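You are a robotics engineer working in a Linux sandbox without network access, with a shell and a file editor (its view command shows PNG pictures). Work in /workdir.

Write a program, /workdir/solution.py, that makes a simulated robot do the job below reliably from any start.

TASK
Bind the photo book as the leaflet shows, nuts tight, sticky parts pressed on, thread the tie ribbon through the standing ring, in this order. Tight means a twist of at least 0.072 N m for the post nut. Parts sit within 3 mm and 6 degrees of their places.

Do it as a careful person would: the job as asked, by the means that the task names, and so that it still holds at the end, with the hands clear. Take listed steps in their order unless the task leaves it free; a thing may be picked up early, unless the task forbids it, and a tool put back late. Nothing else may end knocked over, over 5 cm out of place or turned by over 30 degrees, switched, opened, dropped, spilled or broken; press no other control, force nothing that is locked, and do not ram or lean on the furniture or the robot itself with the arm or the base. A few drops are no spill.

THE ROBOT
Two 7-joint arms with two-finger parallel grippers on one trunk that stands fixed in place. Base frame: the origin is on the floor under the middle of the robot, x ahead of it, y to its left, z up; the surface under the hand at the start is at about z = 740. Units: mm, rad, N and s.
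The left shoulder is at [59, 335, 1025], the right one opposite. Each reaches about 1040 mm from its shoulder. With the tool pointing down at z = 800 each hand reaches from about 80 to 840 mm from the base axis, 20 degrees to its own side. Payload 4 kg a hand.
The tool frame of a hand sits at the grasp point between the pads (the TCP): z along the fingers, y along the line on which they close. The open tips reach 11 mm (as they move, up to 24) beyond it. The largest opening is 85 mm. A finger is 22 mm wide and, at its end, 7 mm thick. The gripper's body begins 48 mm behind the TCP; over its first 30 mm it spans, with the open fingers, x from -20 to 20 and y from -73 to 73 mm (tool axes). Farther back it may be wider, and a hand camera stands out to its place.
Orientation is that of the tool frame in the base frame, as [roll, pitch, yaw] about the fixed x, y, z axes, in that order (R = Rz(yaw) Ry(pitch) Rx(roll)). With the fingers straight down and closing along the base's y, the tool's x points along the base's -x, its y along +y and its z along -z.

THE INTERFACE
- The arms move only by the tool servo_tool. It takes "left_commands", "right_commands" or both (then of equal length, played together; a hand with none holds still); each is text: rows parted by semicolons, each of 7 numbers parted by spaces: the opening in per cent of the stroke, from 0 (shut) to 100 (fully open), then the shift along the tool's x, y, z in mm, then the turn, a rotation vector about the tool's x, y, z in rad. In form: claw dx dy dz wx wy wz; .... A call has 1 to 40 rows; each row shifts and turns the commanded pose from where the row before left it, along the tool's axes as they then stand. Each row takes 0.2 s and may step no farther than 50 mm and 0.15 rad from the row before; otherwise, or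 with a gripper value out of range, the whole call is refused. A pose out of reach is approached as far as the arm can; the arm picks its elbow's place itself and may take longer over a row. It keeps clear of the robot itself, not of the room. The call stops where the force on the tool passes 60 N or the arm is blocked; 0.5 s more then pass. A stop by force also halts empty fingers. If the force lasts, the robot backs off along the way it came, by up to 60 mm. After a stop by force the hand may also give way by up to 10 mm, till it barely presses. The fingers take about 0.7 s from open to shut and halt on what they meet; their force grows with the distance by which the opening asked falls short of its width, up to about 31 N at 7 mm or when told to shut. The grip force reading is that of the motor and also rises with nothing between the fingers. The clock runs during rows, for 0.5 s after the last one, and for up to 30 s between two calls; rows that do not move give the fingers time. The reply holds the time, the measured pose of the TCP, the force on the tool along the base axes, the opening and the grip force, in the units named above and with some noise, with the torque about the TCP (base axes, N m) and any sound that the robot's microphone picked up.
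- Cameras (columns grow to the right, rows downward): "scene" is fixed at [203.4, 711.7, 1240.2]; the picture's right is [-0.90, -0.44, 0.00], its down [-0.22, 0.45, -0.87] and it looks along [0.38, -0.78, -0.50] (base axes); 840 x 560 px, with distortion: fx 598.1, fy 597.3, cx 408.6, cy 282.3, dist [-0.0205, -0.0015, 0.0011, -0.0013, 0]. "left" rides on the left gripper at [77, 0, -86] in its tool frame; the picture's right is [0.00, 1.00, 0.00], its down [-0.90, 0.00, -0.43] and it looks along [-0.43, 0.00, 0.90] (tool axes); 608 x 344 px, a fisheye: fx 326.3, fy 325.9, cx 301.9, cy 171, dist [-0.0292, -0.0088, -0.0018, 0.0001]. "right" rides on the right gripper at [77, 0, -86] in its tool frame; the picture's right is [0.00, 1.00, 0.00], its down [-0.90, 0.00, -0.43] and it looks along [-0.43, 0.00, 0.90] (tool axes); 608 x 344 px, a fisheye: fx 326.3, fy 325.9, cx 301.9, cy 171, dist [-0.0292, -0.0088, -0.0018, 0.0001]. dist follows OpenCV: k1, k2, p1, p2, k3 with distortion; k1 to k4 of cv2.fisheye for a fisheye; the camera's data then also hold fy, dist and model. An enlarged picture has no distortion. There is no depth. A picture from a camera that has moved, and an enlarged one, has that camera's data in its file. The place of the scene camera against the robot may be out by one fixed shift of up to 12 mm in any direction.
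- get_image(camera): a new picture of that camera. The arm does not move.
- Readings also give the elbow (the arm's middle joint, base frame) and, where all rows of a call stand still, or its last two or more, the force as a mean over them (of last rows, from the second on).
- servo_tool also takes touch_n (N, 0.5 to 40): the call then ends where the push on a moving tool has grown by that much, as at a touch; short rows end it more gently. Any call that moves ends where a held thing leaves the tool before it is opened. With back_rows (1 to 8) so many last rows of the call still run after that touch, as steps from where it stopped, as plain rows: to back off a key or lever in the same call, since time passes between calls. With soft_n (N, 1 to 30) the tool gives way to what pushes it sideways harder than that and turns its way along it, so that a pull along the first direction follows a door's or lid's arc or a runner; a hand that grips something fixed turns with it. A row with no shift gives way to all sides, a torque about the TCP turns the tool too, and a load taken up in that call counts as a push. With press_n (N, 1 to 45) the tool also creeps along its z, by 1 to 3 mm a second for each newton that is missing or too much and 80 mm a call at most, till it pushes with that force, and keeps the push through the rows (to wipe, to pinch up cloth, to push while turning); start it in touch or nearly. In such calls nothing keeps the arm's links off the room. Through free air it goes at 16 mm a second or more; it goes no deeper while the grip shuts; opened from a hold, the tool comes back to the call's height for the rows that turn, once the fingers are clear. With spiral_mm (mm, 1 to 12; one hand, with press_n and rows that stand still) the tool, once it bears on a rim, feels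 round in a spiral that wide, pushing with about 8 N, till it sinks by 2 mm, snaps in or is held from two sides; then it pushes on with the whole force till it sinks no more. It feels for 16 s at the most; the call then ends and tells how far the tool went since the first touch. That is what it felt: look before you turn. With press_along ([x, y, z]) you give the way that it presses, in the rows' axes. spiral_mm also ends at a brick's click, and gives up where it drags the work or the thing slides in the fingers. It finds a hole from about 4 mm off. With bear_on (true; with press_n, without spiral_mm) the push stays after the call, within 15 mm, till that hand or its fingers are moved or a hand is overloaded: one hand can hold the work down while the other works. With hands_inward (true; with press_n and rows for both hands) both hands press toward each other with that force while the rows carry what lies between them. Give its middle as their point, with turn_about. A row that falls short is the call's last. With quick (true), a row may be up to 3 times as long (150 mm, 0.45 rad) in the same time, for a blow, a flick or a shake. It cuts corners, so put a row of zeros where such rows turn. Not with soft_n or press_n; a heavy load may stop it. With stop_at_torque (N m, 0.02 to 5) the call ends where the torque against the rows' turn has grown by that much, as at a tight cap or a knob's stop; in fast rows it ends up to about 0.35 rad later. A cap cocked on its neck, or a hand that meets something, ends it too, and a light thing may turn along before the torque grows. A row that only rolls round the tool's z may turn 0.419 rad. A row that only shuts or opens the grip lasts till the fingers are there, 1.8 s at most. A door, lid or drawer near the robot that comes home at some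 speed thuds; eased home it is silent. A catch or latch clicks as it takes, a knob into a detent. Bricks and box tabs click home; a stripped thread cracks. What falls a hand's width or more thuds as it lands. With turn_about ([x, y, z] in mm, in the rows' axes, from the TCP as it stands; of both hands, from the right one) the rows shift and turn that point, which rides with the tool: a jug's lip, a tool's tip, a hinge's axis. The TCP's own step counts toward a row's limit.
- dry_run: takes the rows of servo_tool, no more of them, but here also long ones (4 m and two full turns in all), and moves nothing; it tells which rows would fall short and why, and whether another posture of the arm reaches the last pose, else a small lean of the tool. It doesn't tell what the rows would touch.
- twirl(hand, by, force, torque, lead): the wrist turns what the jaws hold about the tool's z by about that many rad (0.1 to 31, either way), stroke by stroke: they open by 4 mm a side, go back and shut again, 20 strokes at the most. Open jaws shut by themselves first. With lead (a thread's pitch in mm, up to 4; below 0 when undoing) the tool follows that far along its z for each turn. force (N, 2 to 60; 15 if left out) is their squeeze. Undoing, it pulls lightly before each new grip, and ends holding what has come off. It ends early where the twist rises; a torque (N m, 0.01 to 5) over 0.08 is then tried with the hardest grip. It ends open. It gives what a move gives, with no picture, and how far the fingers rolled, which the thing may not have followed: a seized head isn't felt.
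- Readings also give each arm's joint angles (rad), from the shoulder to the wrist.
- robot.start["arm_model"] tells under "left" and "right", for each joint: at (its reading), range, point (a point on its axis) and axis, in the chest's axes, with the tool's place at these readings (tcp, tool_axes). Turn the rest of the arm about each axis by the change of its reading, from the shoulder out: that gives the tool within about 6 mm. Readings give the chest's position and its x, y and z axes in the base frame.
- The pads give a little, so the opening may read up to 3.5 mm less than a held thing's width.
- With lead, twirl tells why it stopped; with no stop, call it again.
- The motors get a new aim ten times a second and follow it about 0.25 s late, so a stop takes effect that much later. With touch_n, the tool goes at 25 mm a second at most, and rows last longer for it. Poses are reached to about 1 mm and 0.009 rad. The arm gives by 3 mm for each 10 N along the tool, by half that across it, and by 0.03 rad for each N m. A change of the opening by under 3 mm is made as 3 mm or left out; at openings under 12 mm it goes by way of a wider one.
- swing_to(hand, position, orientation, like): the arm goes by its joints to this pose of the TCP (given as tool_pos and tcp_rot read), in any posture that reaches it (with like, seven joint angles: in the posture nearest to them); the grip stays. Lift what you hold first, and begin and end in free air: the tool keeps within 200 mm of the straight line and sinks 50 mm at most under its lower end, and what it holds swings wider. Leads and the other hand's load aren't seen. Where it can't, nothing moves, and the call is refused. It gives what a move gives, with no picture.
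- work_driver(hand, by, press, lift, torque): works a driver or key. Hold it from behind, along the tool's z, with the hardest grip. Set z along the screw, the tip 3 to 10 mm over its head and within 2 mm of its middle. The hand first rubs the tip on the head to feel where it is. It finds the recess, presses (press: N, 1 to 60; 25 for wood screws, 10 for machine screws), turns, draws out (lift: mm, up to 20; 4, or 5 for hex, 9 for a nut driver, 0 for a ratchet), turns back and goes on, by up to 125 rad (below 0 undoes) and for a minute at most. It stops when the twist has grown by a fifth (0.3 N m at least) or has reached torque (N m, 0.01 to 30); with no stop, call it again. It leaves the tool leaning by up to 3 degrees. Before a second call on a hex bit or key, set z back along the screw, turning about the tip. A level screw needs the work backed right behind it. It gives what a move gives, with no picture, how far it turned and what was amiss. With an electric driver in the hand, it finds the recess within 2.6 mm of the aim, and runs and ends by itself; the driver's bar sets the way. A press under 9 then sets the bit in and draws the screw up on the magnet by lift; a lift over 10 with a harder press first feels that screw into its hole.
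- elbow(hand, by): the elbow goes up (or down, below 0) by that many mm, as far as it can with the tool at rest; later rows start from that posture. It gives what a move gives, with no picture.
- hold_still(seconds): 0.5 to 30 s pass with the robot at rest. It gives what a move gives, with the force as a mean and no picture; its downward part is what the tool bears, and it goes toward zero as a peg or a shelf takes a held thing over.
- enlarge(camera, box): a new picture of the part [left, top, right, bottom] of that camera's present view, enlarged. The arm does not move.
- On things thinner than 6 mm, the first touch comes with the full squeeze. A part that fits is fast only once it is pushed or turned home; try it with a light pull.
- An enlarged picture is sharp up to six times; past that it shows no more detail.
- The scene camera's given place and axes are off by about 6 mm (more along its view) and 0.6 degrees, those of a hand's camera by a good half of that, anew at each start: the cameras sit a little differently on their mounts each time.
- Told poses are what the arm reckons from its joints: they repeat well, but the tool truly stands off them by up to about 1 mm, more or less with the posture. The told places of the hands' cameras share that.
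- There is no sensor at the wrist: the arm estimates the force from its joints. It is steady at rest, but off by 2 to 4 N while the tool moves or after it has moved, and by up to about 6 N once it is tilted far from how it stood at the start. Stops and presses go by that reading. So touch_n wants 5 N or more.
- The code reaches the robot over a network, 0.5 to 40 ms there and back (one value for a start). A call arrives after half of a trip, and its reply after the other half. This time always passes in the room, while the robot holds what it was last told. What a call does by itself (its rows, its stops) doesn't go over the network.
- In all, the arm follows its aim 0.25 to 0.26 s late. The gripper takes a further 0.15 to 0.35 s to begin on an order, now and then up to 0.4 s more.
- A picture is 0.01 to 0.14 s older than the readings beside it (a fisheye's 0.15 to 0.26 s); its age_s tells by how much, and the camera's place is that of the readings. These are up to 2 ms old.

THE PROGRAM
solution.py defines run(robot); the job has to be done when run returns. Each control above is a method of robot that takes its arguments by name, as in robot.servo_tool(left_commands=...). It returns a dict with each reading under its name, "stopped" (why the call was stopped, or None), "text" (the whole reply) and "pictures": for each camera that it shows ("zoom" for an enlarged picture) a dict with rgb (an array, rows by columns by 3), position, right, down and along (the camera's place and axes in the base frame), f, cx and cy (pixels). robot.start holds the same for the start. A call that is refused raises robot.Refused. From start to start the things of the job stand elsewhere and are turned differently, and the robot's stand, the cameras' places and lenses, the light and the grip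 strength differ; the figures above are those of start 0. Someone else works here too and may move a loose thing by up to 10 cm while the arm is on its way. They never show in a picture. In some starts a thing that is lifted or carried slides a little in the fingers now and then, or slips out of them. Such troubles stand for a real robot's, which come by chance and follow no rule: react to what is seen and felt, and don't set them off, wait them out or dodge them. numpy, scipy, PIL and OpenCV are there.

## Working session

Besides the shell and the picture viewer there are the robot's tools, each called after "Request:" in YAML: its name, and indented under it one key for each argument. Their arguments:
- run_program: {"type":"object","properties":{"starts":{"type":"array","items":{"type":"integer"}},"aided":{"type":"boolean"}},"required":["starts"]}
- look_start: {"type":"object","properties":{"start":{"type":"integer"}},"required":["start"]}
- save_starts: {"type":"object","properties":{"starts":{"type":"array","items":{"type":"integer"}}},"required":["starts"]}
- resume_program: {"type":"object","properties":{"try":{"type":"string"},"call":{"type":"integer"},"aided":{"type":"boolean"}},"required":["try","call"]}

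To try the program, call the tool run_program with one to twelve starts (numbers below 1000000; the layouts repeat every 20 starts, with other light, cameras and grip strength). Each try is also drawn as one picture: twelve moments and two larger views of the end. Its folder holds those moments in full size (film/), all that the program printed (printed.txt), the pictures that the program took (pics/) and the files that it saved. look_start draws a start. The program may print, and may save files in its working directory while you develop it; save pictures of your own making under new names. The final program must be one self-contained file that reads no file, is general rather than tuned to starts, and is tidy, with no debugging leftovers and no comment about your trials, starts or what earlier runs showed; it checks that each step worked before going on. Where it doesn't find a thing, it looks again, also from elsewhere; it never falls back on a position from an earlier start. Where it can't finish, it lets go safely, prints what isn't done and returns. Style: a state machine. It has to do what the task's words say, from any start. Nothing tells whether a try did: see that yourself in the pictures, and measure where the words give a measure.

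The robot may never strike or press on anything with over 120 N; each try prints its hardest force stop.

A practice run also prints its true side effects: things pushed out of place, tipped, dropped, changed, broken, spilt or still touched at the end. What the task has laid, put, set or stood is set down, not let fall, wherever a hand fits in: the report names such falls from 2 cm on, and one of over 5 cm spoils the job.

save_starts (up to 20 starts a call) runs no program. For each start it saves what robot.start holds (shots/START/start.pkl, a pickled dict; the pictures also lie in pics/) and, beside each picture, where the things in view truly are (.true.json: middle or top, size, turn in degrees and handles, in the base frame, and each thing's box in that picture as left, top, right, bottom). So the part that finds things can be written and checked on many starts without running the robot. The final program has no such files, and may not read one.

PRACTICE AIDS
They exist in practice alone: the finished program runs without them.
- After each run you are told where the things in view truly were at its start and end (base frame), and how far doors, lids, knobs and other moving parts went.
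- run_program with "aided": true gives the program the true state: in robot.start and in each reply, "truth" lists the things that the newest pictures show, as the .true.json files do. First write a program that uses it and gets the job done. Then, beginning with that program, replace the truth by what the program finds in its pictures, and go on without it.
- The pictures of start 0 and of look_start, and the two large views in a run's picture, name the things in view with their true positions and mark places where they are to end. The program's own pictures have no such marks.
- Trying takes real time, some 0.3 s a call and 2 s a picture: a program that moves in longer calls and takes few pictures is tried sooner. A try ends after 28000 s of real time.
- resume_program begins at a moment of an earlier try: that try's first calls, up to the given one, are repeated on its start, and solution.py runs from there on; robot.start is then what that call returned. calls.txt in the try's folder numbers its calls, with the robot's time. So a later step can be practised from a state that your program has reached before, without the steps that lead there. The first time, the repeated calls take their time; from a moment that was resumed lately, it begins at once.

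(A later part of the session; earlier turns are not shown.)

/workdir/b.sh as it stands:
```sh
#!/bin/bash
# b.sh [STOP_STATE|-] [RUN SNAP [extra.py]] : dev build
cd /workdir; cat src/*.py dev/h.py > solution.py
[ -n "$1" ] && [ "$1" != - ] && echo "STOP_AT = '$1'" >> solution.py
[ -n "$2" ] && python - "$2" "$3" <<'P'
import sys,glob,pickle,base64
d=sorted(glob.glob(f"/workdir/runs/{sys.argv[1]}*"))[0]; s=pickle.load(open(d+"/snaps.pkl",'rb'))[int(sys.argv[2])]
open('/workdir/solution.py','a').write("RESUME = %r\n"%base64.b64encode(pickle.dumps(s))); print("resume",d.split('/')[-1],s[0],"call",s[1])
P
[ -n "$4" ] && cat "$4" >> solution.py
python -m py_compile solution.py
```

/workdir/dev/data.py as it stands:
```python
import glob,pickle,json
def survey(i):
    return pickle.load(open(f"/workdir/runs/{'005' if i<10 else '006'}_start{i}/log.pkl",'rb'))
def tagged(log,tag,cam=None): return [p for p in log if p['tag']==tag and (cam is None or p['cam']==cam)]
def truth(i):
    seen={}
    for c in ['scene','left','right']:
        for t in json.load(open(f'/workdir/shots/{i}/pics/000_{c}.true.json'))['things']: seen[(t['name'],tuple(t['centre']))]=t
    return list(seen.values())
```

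```bash
cd /workdir; cat src/a_geometry.py src/b_robot.py
```

```text
"""Binds the photo book as its leaflet shows and threads the tie ribbon through the standing ring.

Lengths are in mm, angles in rad and forces in N. A pose is a 4 x 4 matrix in the base frame.
"""
import dataclasses
import enum
import functools
import itertools
import math
from typing import Callable, NamedTuple

import cv2
import numpy as np
from scipy import ndimage, optimize, spatial
from scipy.sparse import csgraph
from scipy.spatial.transform import Rotation

TABLE = 740.0
UP = np.array([0.0, 0.0, 1.0])


# ---------------------------------------------------------------- poses

def unit(vector):
    return vector / np.linalg.norm(vector, axis=-1, keepdims=True)


def pose_of(axes, origin):
    pose = np.eye(4)
    pose[:3, :3], pose[:3, 3] = axes, origin
    return pose


def shift(x, y, z):
    return pose_of(np.eye(3), (x, y, z))


def turn(x, y, z):
    return pose_of(Rotation.from_rotvec((x, y, z)).as_matrix(), 0)


def nudge(six):
    """The pose for a shift and a rotation vector."""
    return pose_of(Rotation.from_rotvec(six[3:]).as_matrix(), six[:3])


def level(x, y, z, yaw=0.0):
    return shift(x, y, z) @ turn(0, 0, yaw)


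def inverse(pose):
    return pose_of(pose[:3, :3].T, -pose[:3, :3].T @ pose[:3, 3])


def apply(pose, points):
    return np.asarray(points, float) @ pose[:3, :3].T + pose[:3, 3]


def place(pose):
    return pose[:3, 3].copy()


def heading(pose):
    return math.atan2(pose[1, 0], pose[0, 0])


def tilt(pose):
    return math.acos(np.clip(pose[2, 2], -1, 1))


def levelled(pose):
    return level(*place(pose), heading(pose))


def raised(pose, by):
    return shift(0, 0, by) @ pose


def swung(pose, pivot, rotation):
    """A pose turned about a point by a rotation vector in the base axes."""
    return shift(*pivot) @ turn(*rotation) @ shift(*-np.asarray(pivot)) @ pose


def wrap(angle, period=2 * math.pi):
    return (angle + period / 2) % period - period / 2


def gap(a, b):
    """The level distance between two points."""
    return math.hypot(a[0] - b[0], a[1] - b[1])


def rotation_between(start, end):
    """The rotation vector, in the base axes, that turns one pose into another."""
    return Rotation.from_matrix(end[:3, :3] @ start[:3, :3].T).as_rotvec()


def variations(pose, **ranges):
    """All the poses that differ from one by the given shifts (x, y, z) and turns (roll, pitch, yaw)."""
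    axes = [ranges.get(name, [0.0]) for name in ("x", "y", "z", "roll", "pitch", "yaw")]
    steps = np.stack(np.meshgrid(*axes, indexing="ij"), -1).reshape(-1, 6)
    poses = np.tile(np.eye(4), (len(steps), 1, 1))
    poses[:, :3, :3], poses[:, :3, 3] = Rotation.from_rotvec(steps[:, 3:]).as_matrix(), steps[:, :3]
    return pose @ poses


def span(half, step):
    return step * np.arange(-round(half / step), round(half / step) + 1)


def around(count):
    """Evenly spread level directions."""
    angles = np.linspace(0, 2 * math.pi, count, endpoint=False)
    return np.stack([np.cos(angles), np.sin(angles), np.zeros(count)], 1)


def lattice(x=0.0, y=0.0, z=0.0):
    """The points with all combinations of the given coordinates."""
    return np.stack(np.meshgrid(x, y, z, indexing="ij"), -1).reshape(-1, 3).astype(float)


def grid_on(plane, half, step):
    """A square grid of points in the x-y plane of a pose."""
    ticks = span(half, step)
    return apply(plane, lattice(ticks, ticks)).reshape(len(ticks), len(ticks), 3)


# ---------------------------------------------------------------- arms and cameras

FINGERS_DOWN = turn(0, math.pi, 0)
CAMERA = shift(77, 0, -86) @ turn(0, -math.atan2(0.43, 0.90), 0) @ turn(0, 0, math.pi / 2)
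FISHEYE_SIZE = np.array([608, 344])
FISHEYE_FOCUS = 326.0
FULL_OPENING = 85.0
UPPER_ARM, FOREARM, WRIST_BEHIND_TOOL = 420.8, 314.3, 310.0
EASY_REACH, UTMOST_REACH = 715.0, 728.0
TRAVEL_HEIGHT = 920.0
WALL_CLEARANCE = 85.0


class Trouble(Exception):
    """A step has not worked."""


class OutOfSight(Trouble):
    """The arm cannot bring its camera to bear on a place."""


def tip_reach(width):
    """How far the finger tips reach beyond the tool's origin at an opening."""
    return math.sqrt(57.15 ** 2 - (width / 2 - 5.87) ** 2) - 32.84


def pinch(point, yaw, width, lean=0.0):
    """The tool pose with a point midway between the finger tips.

    At yaw 0 the jaws close along y and the camera is on the -x side. A lean turns the tool about
    the closing line, and a positive one lifts the camera.
    """
    return level(*point, yaw) @ FINGERS_DOWN @ turn(0, lean, 0) @ shift(0, 0, -tip_reach(width))


def lean_of(tool):
    """The rotation vector that makes the fingers of a tool pose point straight down."""
    axis = np.cross(tool[:3, 2], -UP)
    return axis * (math.pi - tilt(tool)) / (np.linalg.norm(axis) + 1e-9)


def plumb(tool):
    return swung(tool, place(tool), lean_of(tool))


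def chroma(rgb):
    """The logarithms of red over green and of blue over green, which shade and exposure leave alone."""
    logs = np.log(rgb + 8)
    return logs[..., [0, 2]] - logs[..., [1]]


class Tint(NamedTuple):
    """A range of chroma, counted from that of the grey table, with the least light and yellowness."""

    red: tuple
    blue: tuple
    light: float = 0.0
    yellow: float = -9.0


class View:
    """An enlarged picture of a hand camera, with the means to relate it to the room."""

    def __init__(self, picture, arm, middle, radius):
        self.rgb = picture["rgb"].astype(np.float32)
        self.middle, self.radius = np.array(middle), radius
        self.centre = np.array([picture["cx"], picture["cy"]])
        self.told_focus = picture["f"]
        left, _, right = np.linalg.svd(np.array([picture["right"], picture["down"], picture["along"]]).T)
        self.told = pose_of(left @ right, picture["position"])
        self.arm, self.masks = arm, {}

    @property
    def pose(self):
        return self.told @ self.arm.mount

    @property
    def focus(self):
        return self.told_focus * self.arm.zoom

    @property
    def eye(self):
        return place(self.pose)

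    def tints(self):
        smooth = cv2.GaussianBlur(self.rgb, (0, 0), 1.0)
        shades, light = chroma(smooth), smooth[..., 1] / np.percentile(smooth[::8, ::8, 1], 90)
        return np.dstack([shades, light, -shades.sum(2)]).astype(np.float32)

    def mask(self, tint):
        if tint not in self.masks:
            low, high = np.array([tint.red, tint.blue]).T + self.arm.grey
            least = np.r_[low, tint.light, tint.yellow - self.arm.grey.sum()]
            self.masks[tint] = cv2.inRange(self.tints, least, np.r_[high, 99, 99]).astype(np.float32) / 255
        return self.masks[tint]

    def share(self, tint, points):
        """How many of the points show in a tint."""
        return self.sample(points[None], self.mask(tint)).mean()

    def project(self, points):
        local = apply(inverse(self.pose), points)
        return local[..., :2] / np.maximum(local[..., 2:], 1.0) * self.focus + self.centre

    def shows(self, points, margin=2):
        pixels = self.project(points)
        return ((pixels > margin) & (pixels < np.array(self.rgb.shape[1::-1]) - margin)).all(-1)

    def sample(self, points, layer=None):
        """The picture's colours, or the values of a layer of its size, at a grid of points."""
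        pixels = self.project(points).astype(np.float32)
        return cv2.remap(self.rgb if layer is None else layer, pixels[..., 0], pixels[..., 1], cv2.INTER_LINEAR)

    def rays(self, pixels):
        flat = (np.asarray(pixels, float) - self.centre) / self.focus
        return unit(np.concatenate([flat, np.ones_like(flat[..., :1])], -1)) @ self.pose[:3, :3].T

    def on_plane(self, pixels, z):
        rays = self.rays(pixels)
        return self.eye + rays * ((z - self.eye[2]) / rays[..., 2:])


class Chain:
    """The joints of an arm."""

    def __init__(self, model, chest):
        self.at, self.axes = np.array(model["at"]), np.array(model["axis"])
        self.points = np.array(model["point"]) + chest
        self.home = pose_of(np.array(model["tool_axes"]).T, np.array(model["tcp"]) + chest)
        self.limits = np.array(model["range"]).T + [[0.15], [-0.12]]
        self.shoulder = self.points[1]

    def forward(self, angles):
        """The tool's pose and the places of the joints."""
        pose, joints = np.eye(4), []
        for point, axis, angle in zip(self.points, self.axes, angles - self.at):
            axes = cv2.Rodrigues(axis * angle)[0]
            pose = pose @ pose_of(axes, point - axes @ point)
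            joints.append(apply(pose, point))
        return pose @ self.home, np.array(joints)

    def reach(self, pose):
        """How far the wrist is from the shoulder."""
        return np.linalg.norm(apply(pose, (0, 0, -WRIST_BEHIND_TOOL)) - self.shoulder)

    def solve(self, target):
        """Joint angles for a tool pose, with the elbow as high as it can be, or None."""
        def misses(angles):
            pose, excess = self.forward(angles)[0], angles - np.clip(angles, *self.limits)
            return np.r_[angles[2], place(pose) - place(target), 100 * (pose - target)[:3, :3].ravel(), 100 * excess]

        wrist = apply(target, (0, 0, -WRIST_BEHIND_TOOL)) - self.shoulder
        bearing = math.atan2(wrist[1], wrist[0]) * self.axes[0, 2]
        bend = math.acos(np.clip((wrist @ wrist - UPPER_ARM ** 2 - FOREARM ** 2) / (2 * UPPER_ARM * FOREARM), -1, 0.98))
        lift = math.acos(unit(wrist)[2]) - math.atan2(FOREARM * math.sin(bend), UPPER_ARM + FOREARM * math.cos(bend))
        guesses = [np.array([bearing, lift, 0, bend, twist, 1.0, roll])
                   for twist in (-2.2, -1.1, 0, 1.1, 2.2) for roll in (-2.4, -0.8, 0.8, 2.4)]
        for guess in sorted(guesses, key=lambda angles: np.linalg.norm(misses(angles)))[:3]:
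            found = optimize.least_squares(misses, guess, method="lm", max_nfev=200, ftol=1e-4, x_scale=1.0)
            if np.linalg.norm(found.fun[1:]) < 0.5 and abs(found.x[2]) < 0.9:
                return found.x
        return None


class Link:
    """The robot together with its latest readings."""

    def __init__(self, robot):
        self.robot, self.readings = robot, robot.start

    def call(self, control, **arguments):
        try:
            reply = getattr(self.robot, control)(**arguments)
        except self.robot.Refused as refusal:
            raise Trouble(f"{control} was refused: {refusal}") from refusal
        if "left_tool_pos" in reply:
            self.readings = reply
        return reply


class Arm:
    """One arm with its gripper and its camera."""

    def __init__(self, link, side):
        self.link, self.side = link, side
        self.sign = 1 if side == "left" else -1
        self.opening = FULL_OPENING
        self.mount, self.zoom, self.grey = np.eye(4), 1.0, np.zeros(2)
        self.aim, self.averaged = None, 0
        self.chain = Chain(link.readings["arm_model"][side], link.readings["chest position"])
        self.wall = -math.inf

    def reading(self, name):
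        return self.link.readings[f"{self.side}_{name}"]

    @property
    def pose(self):
        return pose_of(Rotation.from_euler("xyz", self.reading("tcp_rot")).as_matrix(), self.reading("tool_pos"))

    @property
    def width(self):
        return self.reading("gripper_width")

    def posture(self, pose):
        """Joint angles for a tool pose that keep the arm off the wall on the right, or None."""
        angles = self.chain.solve(pose) if self.chain.reach(pose) < UPPER_ARM + FOREARM else None
        if angles is None or self.chain.forward(angles)[1][:, 1].min() < self.wall + WALL_CLEARANCE:
            return None
        return angles

    def overhead(self, pose, height=TRAVEL_HEIGHT, reach=EASY_REACH):
        """A pose raised to a height, and drawn toward the shoulder if it is hard to reach there."""
        pose = raised(pose, max(0, height - pose[2, 3]))
        inward = unit((self.chain.shoulder - place(pose)) * (1, 1, 0))
        while self.chain.reach(pose) > reach:
            pose = shift(*(3 * inward)) @ pose
        return pose

    def eased(self, pose, pivot, most=0.11, reach=EASY_REACH):
        """A pose tilted about a point toward the shoulder, if it is hard to reach as it is."""
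        axis = unit(np.cross(UP, self.chain.shoulder - pivot))
        choices = [swung(pose, pivot, angle * axis) for angle in np.linspace(0, most, 12)]
        return next((choice for choice in choices if self.chain.reach(choice) <= reach), choices[-1])

    def can_work(self, *poses):
        """Whether the arm can come down to the first of the poses and take up all of them."""
        return all(self.posture(pose) is not None for pose in (*poses, self.overhead(poses[0])))

    def rows(self, targets, pace, swivel=0.14):
        """Rows that lead from the pose now aimed at straight through the targets."""
        rows, start = [], self.pose if self.aim is None else self.aim
        for target in targets:
            step, rotation = place(target) - place(start), start[:3, :3].T @ rotation_between(start, target)
            count = max(1, math.ceil(max(np.linalg.norm(step) / pace, np.linalg.norm(rotation) / swivel)))
            for done in range(count):
                axes = start[:3, :3] @ Rotation.from_rotvec(rotation * done / count).as_matrix()
                rows.append([*(axes.T @ step / count), *(rotation / count)])
            start = target
        return rows

    def commands(self, rows):
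        claw = 100 * self.opening / FULL_OPENING
        return {f"{self.side}_commands": ";".join(" ".join(f"{v:.4f}" for v in (claw, *row)) for row in rows)}

    def play(self, rows, **options):
        for first in range(0, len(rows), 40):
            reply = self.link.call("servo_tool", **self.commands(rows[first:first + 40]), **options)
            if reply["stopped"]:
                break
        return reply

    def go(self, *targets, pace=40.0, **options):
        """Moves through the targets and tells whether it got to the last one without a stop.

        Rows count from the pose that the arm aims at, which it misses by a little each time. So
        that aim is kept track of, and averaged with the readings.
        """
        stopped = self.play(self.rows(targets, pace) + [[0] * 6], **options)["stopped"]
        miss = np.r_[place(self.pose) - place(targets[-1]), rotation_between(targets[-1], self.pose)]
        if stopped or np.linalg.norm(miss[:3]) > 1.5:
            self.forget_aim()
        else:
            self.averaged = min(self.averaged + 1, 10)
            self.aim = shift(*place(targets[-1])) @ nudge(miss / self.averaged) @ pose_of(targets[-1][:3, :3], 0)
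        return not stopped

    def forget_aim(self):
        self.aim, self.averaged = None, 0

    def wait(self, rows=2, **options):
        return self.play([[0] * 6] * rows, **options)

    def move(self, *targets, pace=40.0):
        """Moves through free air."""
        if not self.go(*targets, pace=pace):
            raise Trouble(f"the {self.side} arm was stopped on its way")
        if np.linalg.norm(place(targets[-1]) - place(self.pose)) > 5:
            raise Trouble(f"the {self.side} arm does not reach its goal")

    def swing(self, pose):
        """Takes up the posture for a pose by way of the joints, unless the arm is nearly in it."""
        angles = self.posture(pose)
        if angles is None:
            raise Trouble(f"the {self.side} arm cannot take up a pose")
        change = abs(angles - self.reading("joint angles"))
        if change[2] > 0.3 or change.max() > 1.0 or np.linalg.norm(rotation_between(self.pose, pose)) > 0.6:
            self.forget_aim()
            self.link.call("swing_to", hand=self.side, position=list(place(pose)), like=list(angles),
                           orientation=list(Rotation.from_matrix(pose[:3, :3]).as_euler("xyz")))

    def travel(self, target, height=TRAVEL_HEIGHT):
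        """Goes up, swings over to above a pose, and comes down to it."""
        above = self.overhead(target, height)
        if self.pose[2, 3] < height - 5:
            self.move(self.overhead(self.pose, height))
        try:
            self.swing(above)
        except Trouble:
            for detour in (self.overhead(plumb(self.pose)), self.overhead(plumb(target)), above):
                self.swing(detour)
        self.move(above, target)

    def jaws(self, opening):
        self.opening = float(np.clip(opening, 0, FULL_OPENING))
        self.wait(1)
        self.wait(1)

    def viewpoint(self, point, distance, yaw, slope=math.pi / 2):
        """The tool pose from which the camera looks at a point, down the given slope."""
        return (level(*point, yaw) @ turn(0, slope + math.pi / 2, 0) @ turn(0, 0, math.pi / 2)
                @ shift(0, 0, -distance) @ inverse(CAMERA))

    def watch(self, point, radius, distance, yaw, slope=math.pi / 2):
        """Goes to look at a point with the jaws open, from the nearest side that the arm can get to.

        A view from straight above is tilted only if no other yaw gives one.
        """
        self.opening = FULL_OPENING
        swerves = np.radians([0, 20, -20, 45, -45, 70, -70, 100, -100, 140, -140, 180])
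        for most, swerve in itertools.product((0, 0.3) if slope == math.pi / 2 else (0.3,), swerves):
            pose = self.eased(self.viewpoint(point, distance, yaw + swerve, slope), point, most)
            if self.chain.reach(pose) <= EASY_REACH + 10 and self.can_work(pose):
                self.travel(pose)
                self.wait()
                return self.look(point, radius)
        raise OutOfSight(f"the {self.side} arm finds no place to look from")

    def look(self, point, radius):
        """An enlarged picture of what lies within a radius of a point."""
        local = apply(inverse(self.pose @ CAMERA @ self.mount), point)
        aside = np.linalg.norm(local[:2]) + 1e-9
        middle = FISHEYE_SIZE / 2 + FISHEYE_FOCUS * math.atan2(aside, local[2]) * local[:2] / aside
        half = np.clip(FISHEYE_FOCUS * math.atan2(radius, np.linalg.norm(local)), 45, FISHEYE_SIZE[1] / 2)
        middle = np.clip(middle, half, FISHEYE_SIZE - half)
        box = [int(v) for v in (*(middle - half), *(middle + half))]
        return View(self.link.call("enlarge", camera=self.side, box=box)["pictures"]["zoom"], self, point, radius)
```

```bash
cd /workdir; cat dev/h.py dev/x6.py dev/sum.sh; cat dev/lib.py
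```

```text
# ================= dev harness
import sys, pickle, time, base64, traceback
np.set_printoptions(precision=2, suppress=True, linewidth=200)
LOG, SNAPS, CALLS = [], [], [0]
STOP_AT, RESUME = None, None
def who(n=2):
    f, names = sys._getframe(n), []
    while f and len(names) < 6:
        if f.f_code.co_name in ("step", "_step", "run"): break
        if not f.f_code.co_name.startswith(("<", "_")): names.append(f.f_code.co_name)
        f = f.f_back
    return [x for x in names if x not in ("watch", "look_down", "look_round", "look")]
def show(p): return "None" if p is None else "%s rpy %s" % (place(p).round(1), np.degrees(Rotation.from_matrix(p[:3, :3]).as_euler("xyz")).round(1))
def state(a, what=""):
    r = a.link.readings
    print("   ", what, a.side, "t", r["time_s"], time.strftime("%H:%M:%S"), place(a.pose), "F", a.reading("force"), "w", a.width, "g", a.reading("gripper_force"))
_look = Arm.look
def look(self, point, radius, tag=""):
    v = _look(self, point, radius)
    LOG.append(dict(jpg=cv2.imencode(".jpg", v.rgb.astype(np.uint8)[..., ::-1], [cv2.IMWRITE_JPEG_QUALITY, 97, cv2.IMWRITE_JPEG_SAMPLING_FACTOR, cv2.IMWRITE_JPEG_SAMPLING_FACTOR_444])[1], f=v.told_focus, cx=v.centre[0], cy=v.centre[1], position=v.told[:3, 3], right=v.told[:3, 0], down=v.told[:3, 1], along=v.told[:3, 2],
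                    cam=self.side, tag=tag or (who() + [""])[0], mount=self.mount, zoom=self.zoom, width=self.width, point=np.array(point), radius=radius, grey=self.grey, tool=self.pose, marks=[], fits=[], state=CURRENT[0]))
    v.log, v.index = LOG[-1], len(LOG) - 1
    return v
Arm.look = look
CURRENT = [""]
_fit = fit_edges
def fit_edges(views, edges, pose, *a, **k):
    p, s = _fit(views, edges, pose, *a, **k)
    for v in views:
        v.log["marks"].append(v.project(apply(p, (edges(apply(inverse(p), v.eye)) if callable(edges) else edges)[:, :3]))); v.log["fits"].append((pose, p, s))
    print("    fit", [v.index for v in views], "/".join(who()[:2]), "%.2f" % s, show(p), "| moved", show(inverse(pose) @ p))
    return p, s
_body = fit_body
def fit_body(views, tint, body, guesses, *a):
    t = time.time(); p, s = _body(views, tint, body, guesses, *a)
    for v in views: v.log["marks"].append(v.project(apply(p, body))); v.log["fits"].append((guesses[0], p, s))
    print("    body", [v.index for v in views], "/".join(who()[:2]), "%.2f" % s, show(p), "tilt %.0f" % np.degrees(tilt(p)), "%.1fs" % (time.time() - t))
    return p, s
_hind = hindrances
def hindrances(sighting, grips, missed):
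    t = time.time(); s = _hind(sighting, grips, missed)
    if len(sighting.views) > 1: print("    hind", [v.index for v in sighting.views], "best", s.argmin(), np.sort(s)[:6].round(1), "%.1fs" % (time.time() - t))
    return s
_offset = offset
def offset(goal, pose):
    print("    off", show(inverse(goal) @ pose)); return _offset(goal, pose)
_call = Link.call
def call(self, control, **k):
    CALLS[0] += 1
    r = _call(self, control, **k)
    side = "left" if "left_commands" in k or k.get("hand") == "left" else "right"
    if r.get("stopped"):
        print("    STOP", "/".join(who()[:4]), "touch" if "changed by as much" in r["stopped"] else r["stopped"][:150], r.get(side + "_tool_pos"), r.get(side + "_force"))
    if control == "twirl": print("    twirl", r["fingers rolled"], r.get(side + "_tool_pos"), r.get(side + "_force"), r.get(side + "_torque"), r.get(side + "_gripper_width"))
    for l in r.get("text", "").split("\n"):
        if "out of reach" in l: print("    SHORT", "/".join(who()[:4]), l[:250])
        if "sound" in l or "heard" in l or "microphone" in l: print("    SOUND", "/".join(who()[:4]), l[:200])
    return r
Link.call = call
def traced(cls, name):
    f = getattr(cls, name)
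    def _g(self, *a, **k):
        try: return f(self, *a, **k)
        finally: state(self, name)
    setattr(cls, name, _g)
for _n in ("jaws", "push"): traced(Hand, _n)
_onr = on_ribbon
def on_ribbon(views, frame, points):
    p = _onr(views, frame, points)
    for v in views: v.log["marks"].append(v.project(apply(frame, p[::max(1, len(p) // 150)]))); v.log["frame"] = frame
    print("    ribbon", [v.index for v in views], "/".join(who()[:2]), len(p), *((p.min(0), p.max(0)) if len(p) else ()))
    return p
_grips = ribbon_grips
def ribbon_grips(view, jig, n):
    t = time.time(); e, st = _grips(view, jig, n); print("    ends", view.index, [(place(inverse(jig) @ x)[:2].round(), round(np.degrees(heading(inverse(jig) @ x)) + 90), q) for x, q in e], len(st), "%.1fs" % (time.time() - t))
    view.log["marks"].append(view.project(np.array([apply(x, (d, 0, 0)) for x, _ in e for d in range(-22, 1, 2)] + [place(x) for x in st[::5]]).reshape(-1, 3))); view.log["jig"] = jig; return e, st
_pup = Threading.pinch_up
def pinch_up(self, target):
    print("    pinch", place(inverse(self.jig) @ target @ shift(-11, 0, 24))[:2].round(), "lean %.0f" % (180 - np.degrees(tilt(target)))); return _pup(self, target)
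Threading.pinch_up = pinch_up
_draw = Threading.draw
def draw(self, hand, *a):
    hand.look(place(self.hoop), 30, "taken"); return _draw(self, hand, *a)
Threading.draw = draw
_over = Threading.hand_over
def hand_over(self, lean, end):
    print("    over lean %.0f" % np.degrees(lean), end, "corner", self.corner()); return _over(self, lean, end)
Threading.hand_over = hand_over
_thr = Threading.push_through
def push_through(self, root, tip, height):
    c = self.corner(); print("    through root", root - c, "tip", tip - c, "droop %.0f" % -np.degrees(math.asin(unit(tip - root)[2]))); return _thr(self, root, tip, height)
Threading.push_through = push_through
def freeze(job):
    names = {v: k for k, v in globals().items() if isinstance(v, Part)}; names.update({p: i for i, p in enumerate(PAGES)})
    d = {k: v for k, v in vars(job).items() if k not in ("left", "right", "hands", "active", "left_at")}
    d["left_at"] = {names[k]: v for k, v in job.left_at.items()}; d["active"] = job.active and job.active.side
    d["H"] = [{k: (names[v] if k == "part" and v is not None else v) for k, v in vars(h).items() if k not in ("link", "chain", "overview")} for h in job.hands]
    return pickle.dumps(d)
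def thaw(job, blob):
    d = pickle.loads(blob); part = lambda k: PAGES[k] if isinstance(k, int) else globals()[k]
    for h, hd in zip(job.hands, d.pop("H")):
        vars(h).update(hd); h.part = None if h.part is None else part(h.part)
    vars(job).update(d); job.left_at = {part(k): v for k, v in d["left_at"].items()}; job.active = d["active"] and getattr(job, d["active"])
def experiment(job, st): return st
def run(robot):
    sys.stdout = open("out.txt", "w"); model = robot.start.get("arm_model")
    global RESUME
    RESUME = RESUME if robot.start['time_s'] > 0 else None
    try:
        if RESUME:
            name, CALLS[0], blob, model = pickle.loads(base64.b64decode(RESUME)); robot.start["arm_model"] = model
        job, st = Job(robot), State.FIND_JIG
        if RESUME: thaw(job, blob); st = experiment(job, State[name])
        while st not in (State.DONE, State.GIVEN_UP):
            CURRENT[0] = st.name; SNAPS.append((st.name, CALLS[0], freeze(job), model))
            print("==", len(SNAPS) - 1, st.name, "call", CALLS[0], "t", job.left.link.readings["time_s"], "pic", len(LOG), "laid", job.laid, "fail", job.failures, time.strftime("%H:%M:%S")); sys.stdout.flush()
            if st.name == STOP_AT: break
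            st = job.step(st)
        print("END", st.name); job.finish()
    except Exception:
        traceback.print_exc(file=sys.stdout)
    finally:
        pickle.dump(LOG, open("log.pkl", "wb")); pickle.dump(SNAPS, open("snaps.pkl", "wb")); sys.stdout.flush()
# short job: ring on the back cover, then the ribbon
def _park_ring(self):
    self.ring = self.upend(RING, RING_SPOT, True); return State.BACK_COVER
def _press_cover(self):
    self.front = raised(self.book(self.right), -1.5); return State.RING
Job.park_ring, Job.press_cover = _park_ring, _press_cover
#!/bin/bash
# sum.sh RUN : troubles and the end of each try
for d in $(ls -d /workdir/runs/$1_* | sort -V); do echo "# $(basename $d)"; awk '/^==/{s=$2" "$3" pic "$9} /^While/{sub(/^While [^:]*: /,""); print "  ["s"] "$0} /left the tool|SOUND|SHORT/{print "  ["s"] "substr($0,5,110)} /^END|Error/{print "  "$0" (last "s")"}' $d/out.txt | cut -c1-170 | uniq; done
import sys,os,pickle,glob,time; sys.path.insert(0,'/workdir/dev')
for f in sorted(glob.glob('/workdir/src/*.py')): exec(compile(open(f).read(),f,'exec'))
from data import *; from view import sheet
np.set_printoptions(precision=2,suppress=True,linewidth=200)
def draw(view,items,scale=1):
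    im=np.ascontiguousarray(np.clip(view.rgb,0,255).astype(np.uint8))
    if scale!=1: im=cv2.resize(im,None,fx=scale,fy=scale,interpolation=cv2.INTER_CUBIC)
    for pts,col in items:
        for u in view.project(np.array(pts).reshape(-1,3)):
            if np.all(np.abs(u)<5000): cv2.circle(im,tuple(int(round(x*8)) for x in (u+0.5)*scale-0.5),8,col,-1,cv2.LINE_AA,3)
    return im
def ortho(v,plane,half,step,grid=10):
    im=v.sample(grid_on(plane,half,step)); im=np.ascontiguousarray(im.transpose(1,0,2)[::-1].clip(0,255).astype(np.uint8))
    if grid:
        for k in np.arange(-(half//grid)*grid,half,grid):
            for l in np.arange(-(half//grid)*grid,half,grid):
                cv2.drawMarker(im,(int(round((k+half)/step)),im.shape[0]-1-int(round((l+half)/step))),(0,0,255) if k or l else (0,255,0),cv2.MARKER_CROSS,7)
    return im
class FakeLink:
    def __init__(s,i=5): s.readings=pickle.load(open(f'/workdir/shots/{i}/start.pkl','rb'))
_FL=FakeLink()
def arms(i):
    M=pickle.load(open('/workdir/tmp/mounts.pkl','rb')); out={}
    for h in ('left','right'):
        a=Arm(_FL,h); a.mount,a.zoom=M[i,h]; out[h]=a
    return out
def views(i,tag,h):
    a=arms(i)[h]; T={t['name']:t for t in truth(i)}
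    C=np.array(T['blue photo page']['centre'])+[0,65,0] if h=='left' else np.array(T['heart sticker']['centre'])+[83,-20,0]
    a.grey=table_grey([View(p,a,C,190) for p in tagged(survey(i),'cal',h)]); return [View(p,a,C,190) for p in tagged(survey(i),tag,h)]
from vm import runlog
def lv(p):
    a=Arm(_FL,p['cam']); a.mount,a.zoom=p['mount'],p['zoom']; a.grey=p.get('grey',a.grey); v=View(p,a,p['point'],p.get('radius',50)); v.width=p['width']; v.tool=p.get('tool'); return v
def show(p): return "%s rpy %s" % (place(p), np.degrees(Rotation.from_matrix(p[:3, :3]).as_euler("xyz")))
```

```bash
cd /workdir; cat tmp/r2.py; ./b.sh - "" "" dev/x6.py && echo built; python -m pyflakes solution.py 2>/dev/null | head
```

```text
exec(open('/workdir/dev/lib.py').read())
ims=[];lab=[]
for r,jig,ids in (('046_start1',(535,-45),(37,49,55,57)),('046_start3',(585,56),(48,52)),('046_start12',(485,-44),(46,58)),('046_start8',(685,55),(61,)),('046_start2',(685,-46),(52,)),('048_start14',(485,-95),(5,)),('048_start12',(485,-44),(10,))):
    L=runlog(r); J=level(*jig,790,-math.pi/2)
    for i in ids:
        v=lv(L[i]); t=time.time(); e,st=ribbon_grips(v,J,27); print(r,i,[(place(inverse(J)@x)[:2].round(),round(np.degrees(heading(inverse(J)@x))+90)) for x in e],len(st),'%.1f'%(time.time()-t))
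        ims.append(draw(v,[([apply(x,(d,0,0)) for x in e for d in range(-22,1,2)],(255,0,0)),([place(x) for x in st],(0,0,255))])); lab.append(f'{r} {i}')
sheet(ims,'/workdir/tmp/a.png',6,300,lab)
built
```

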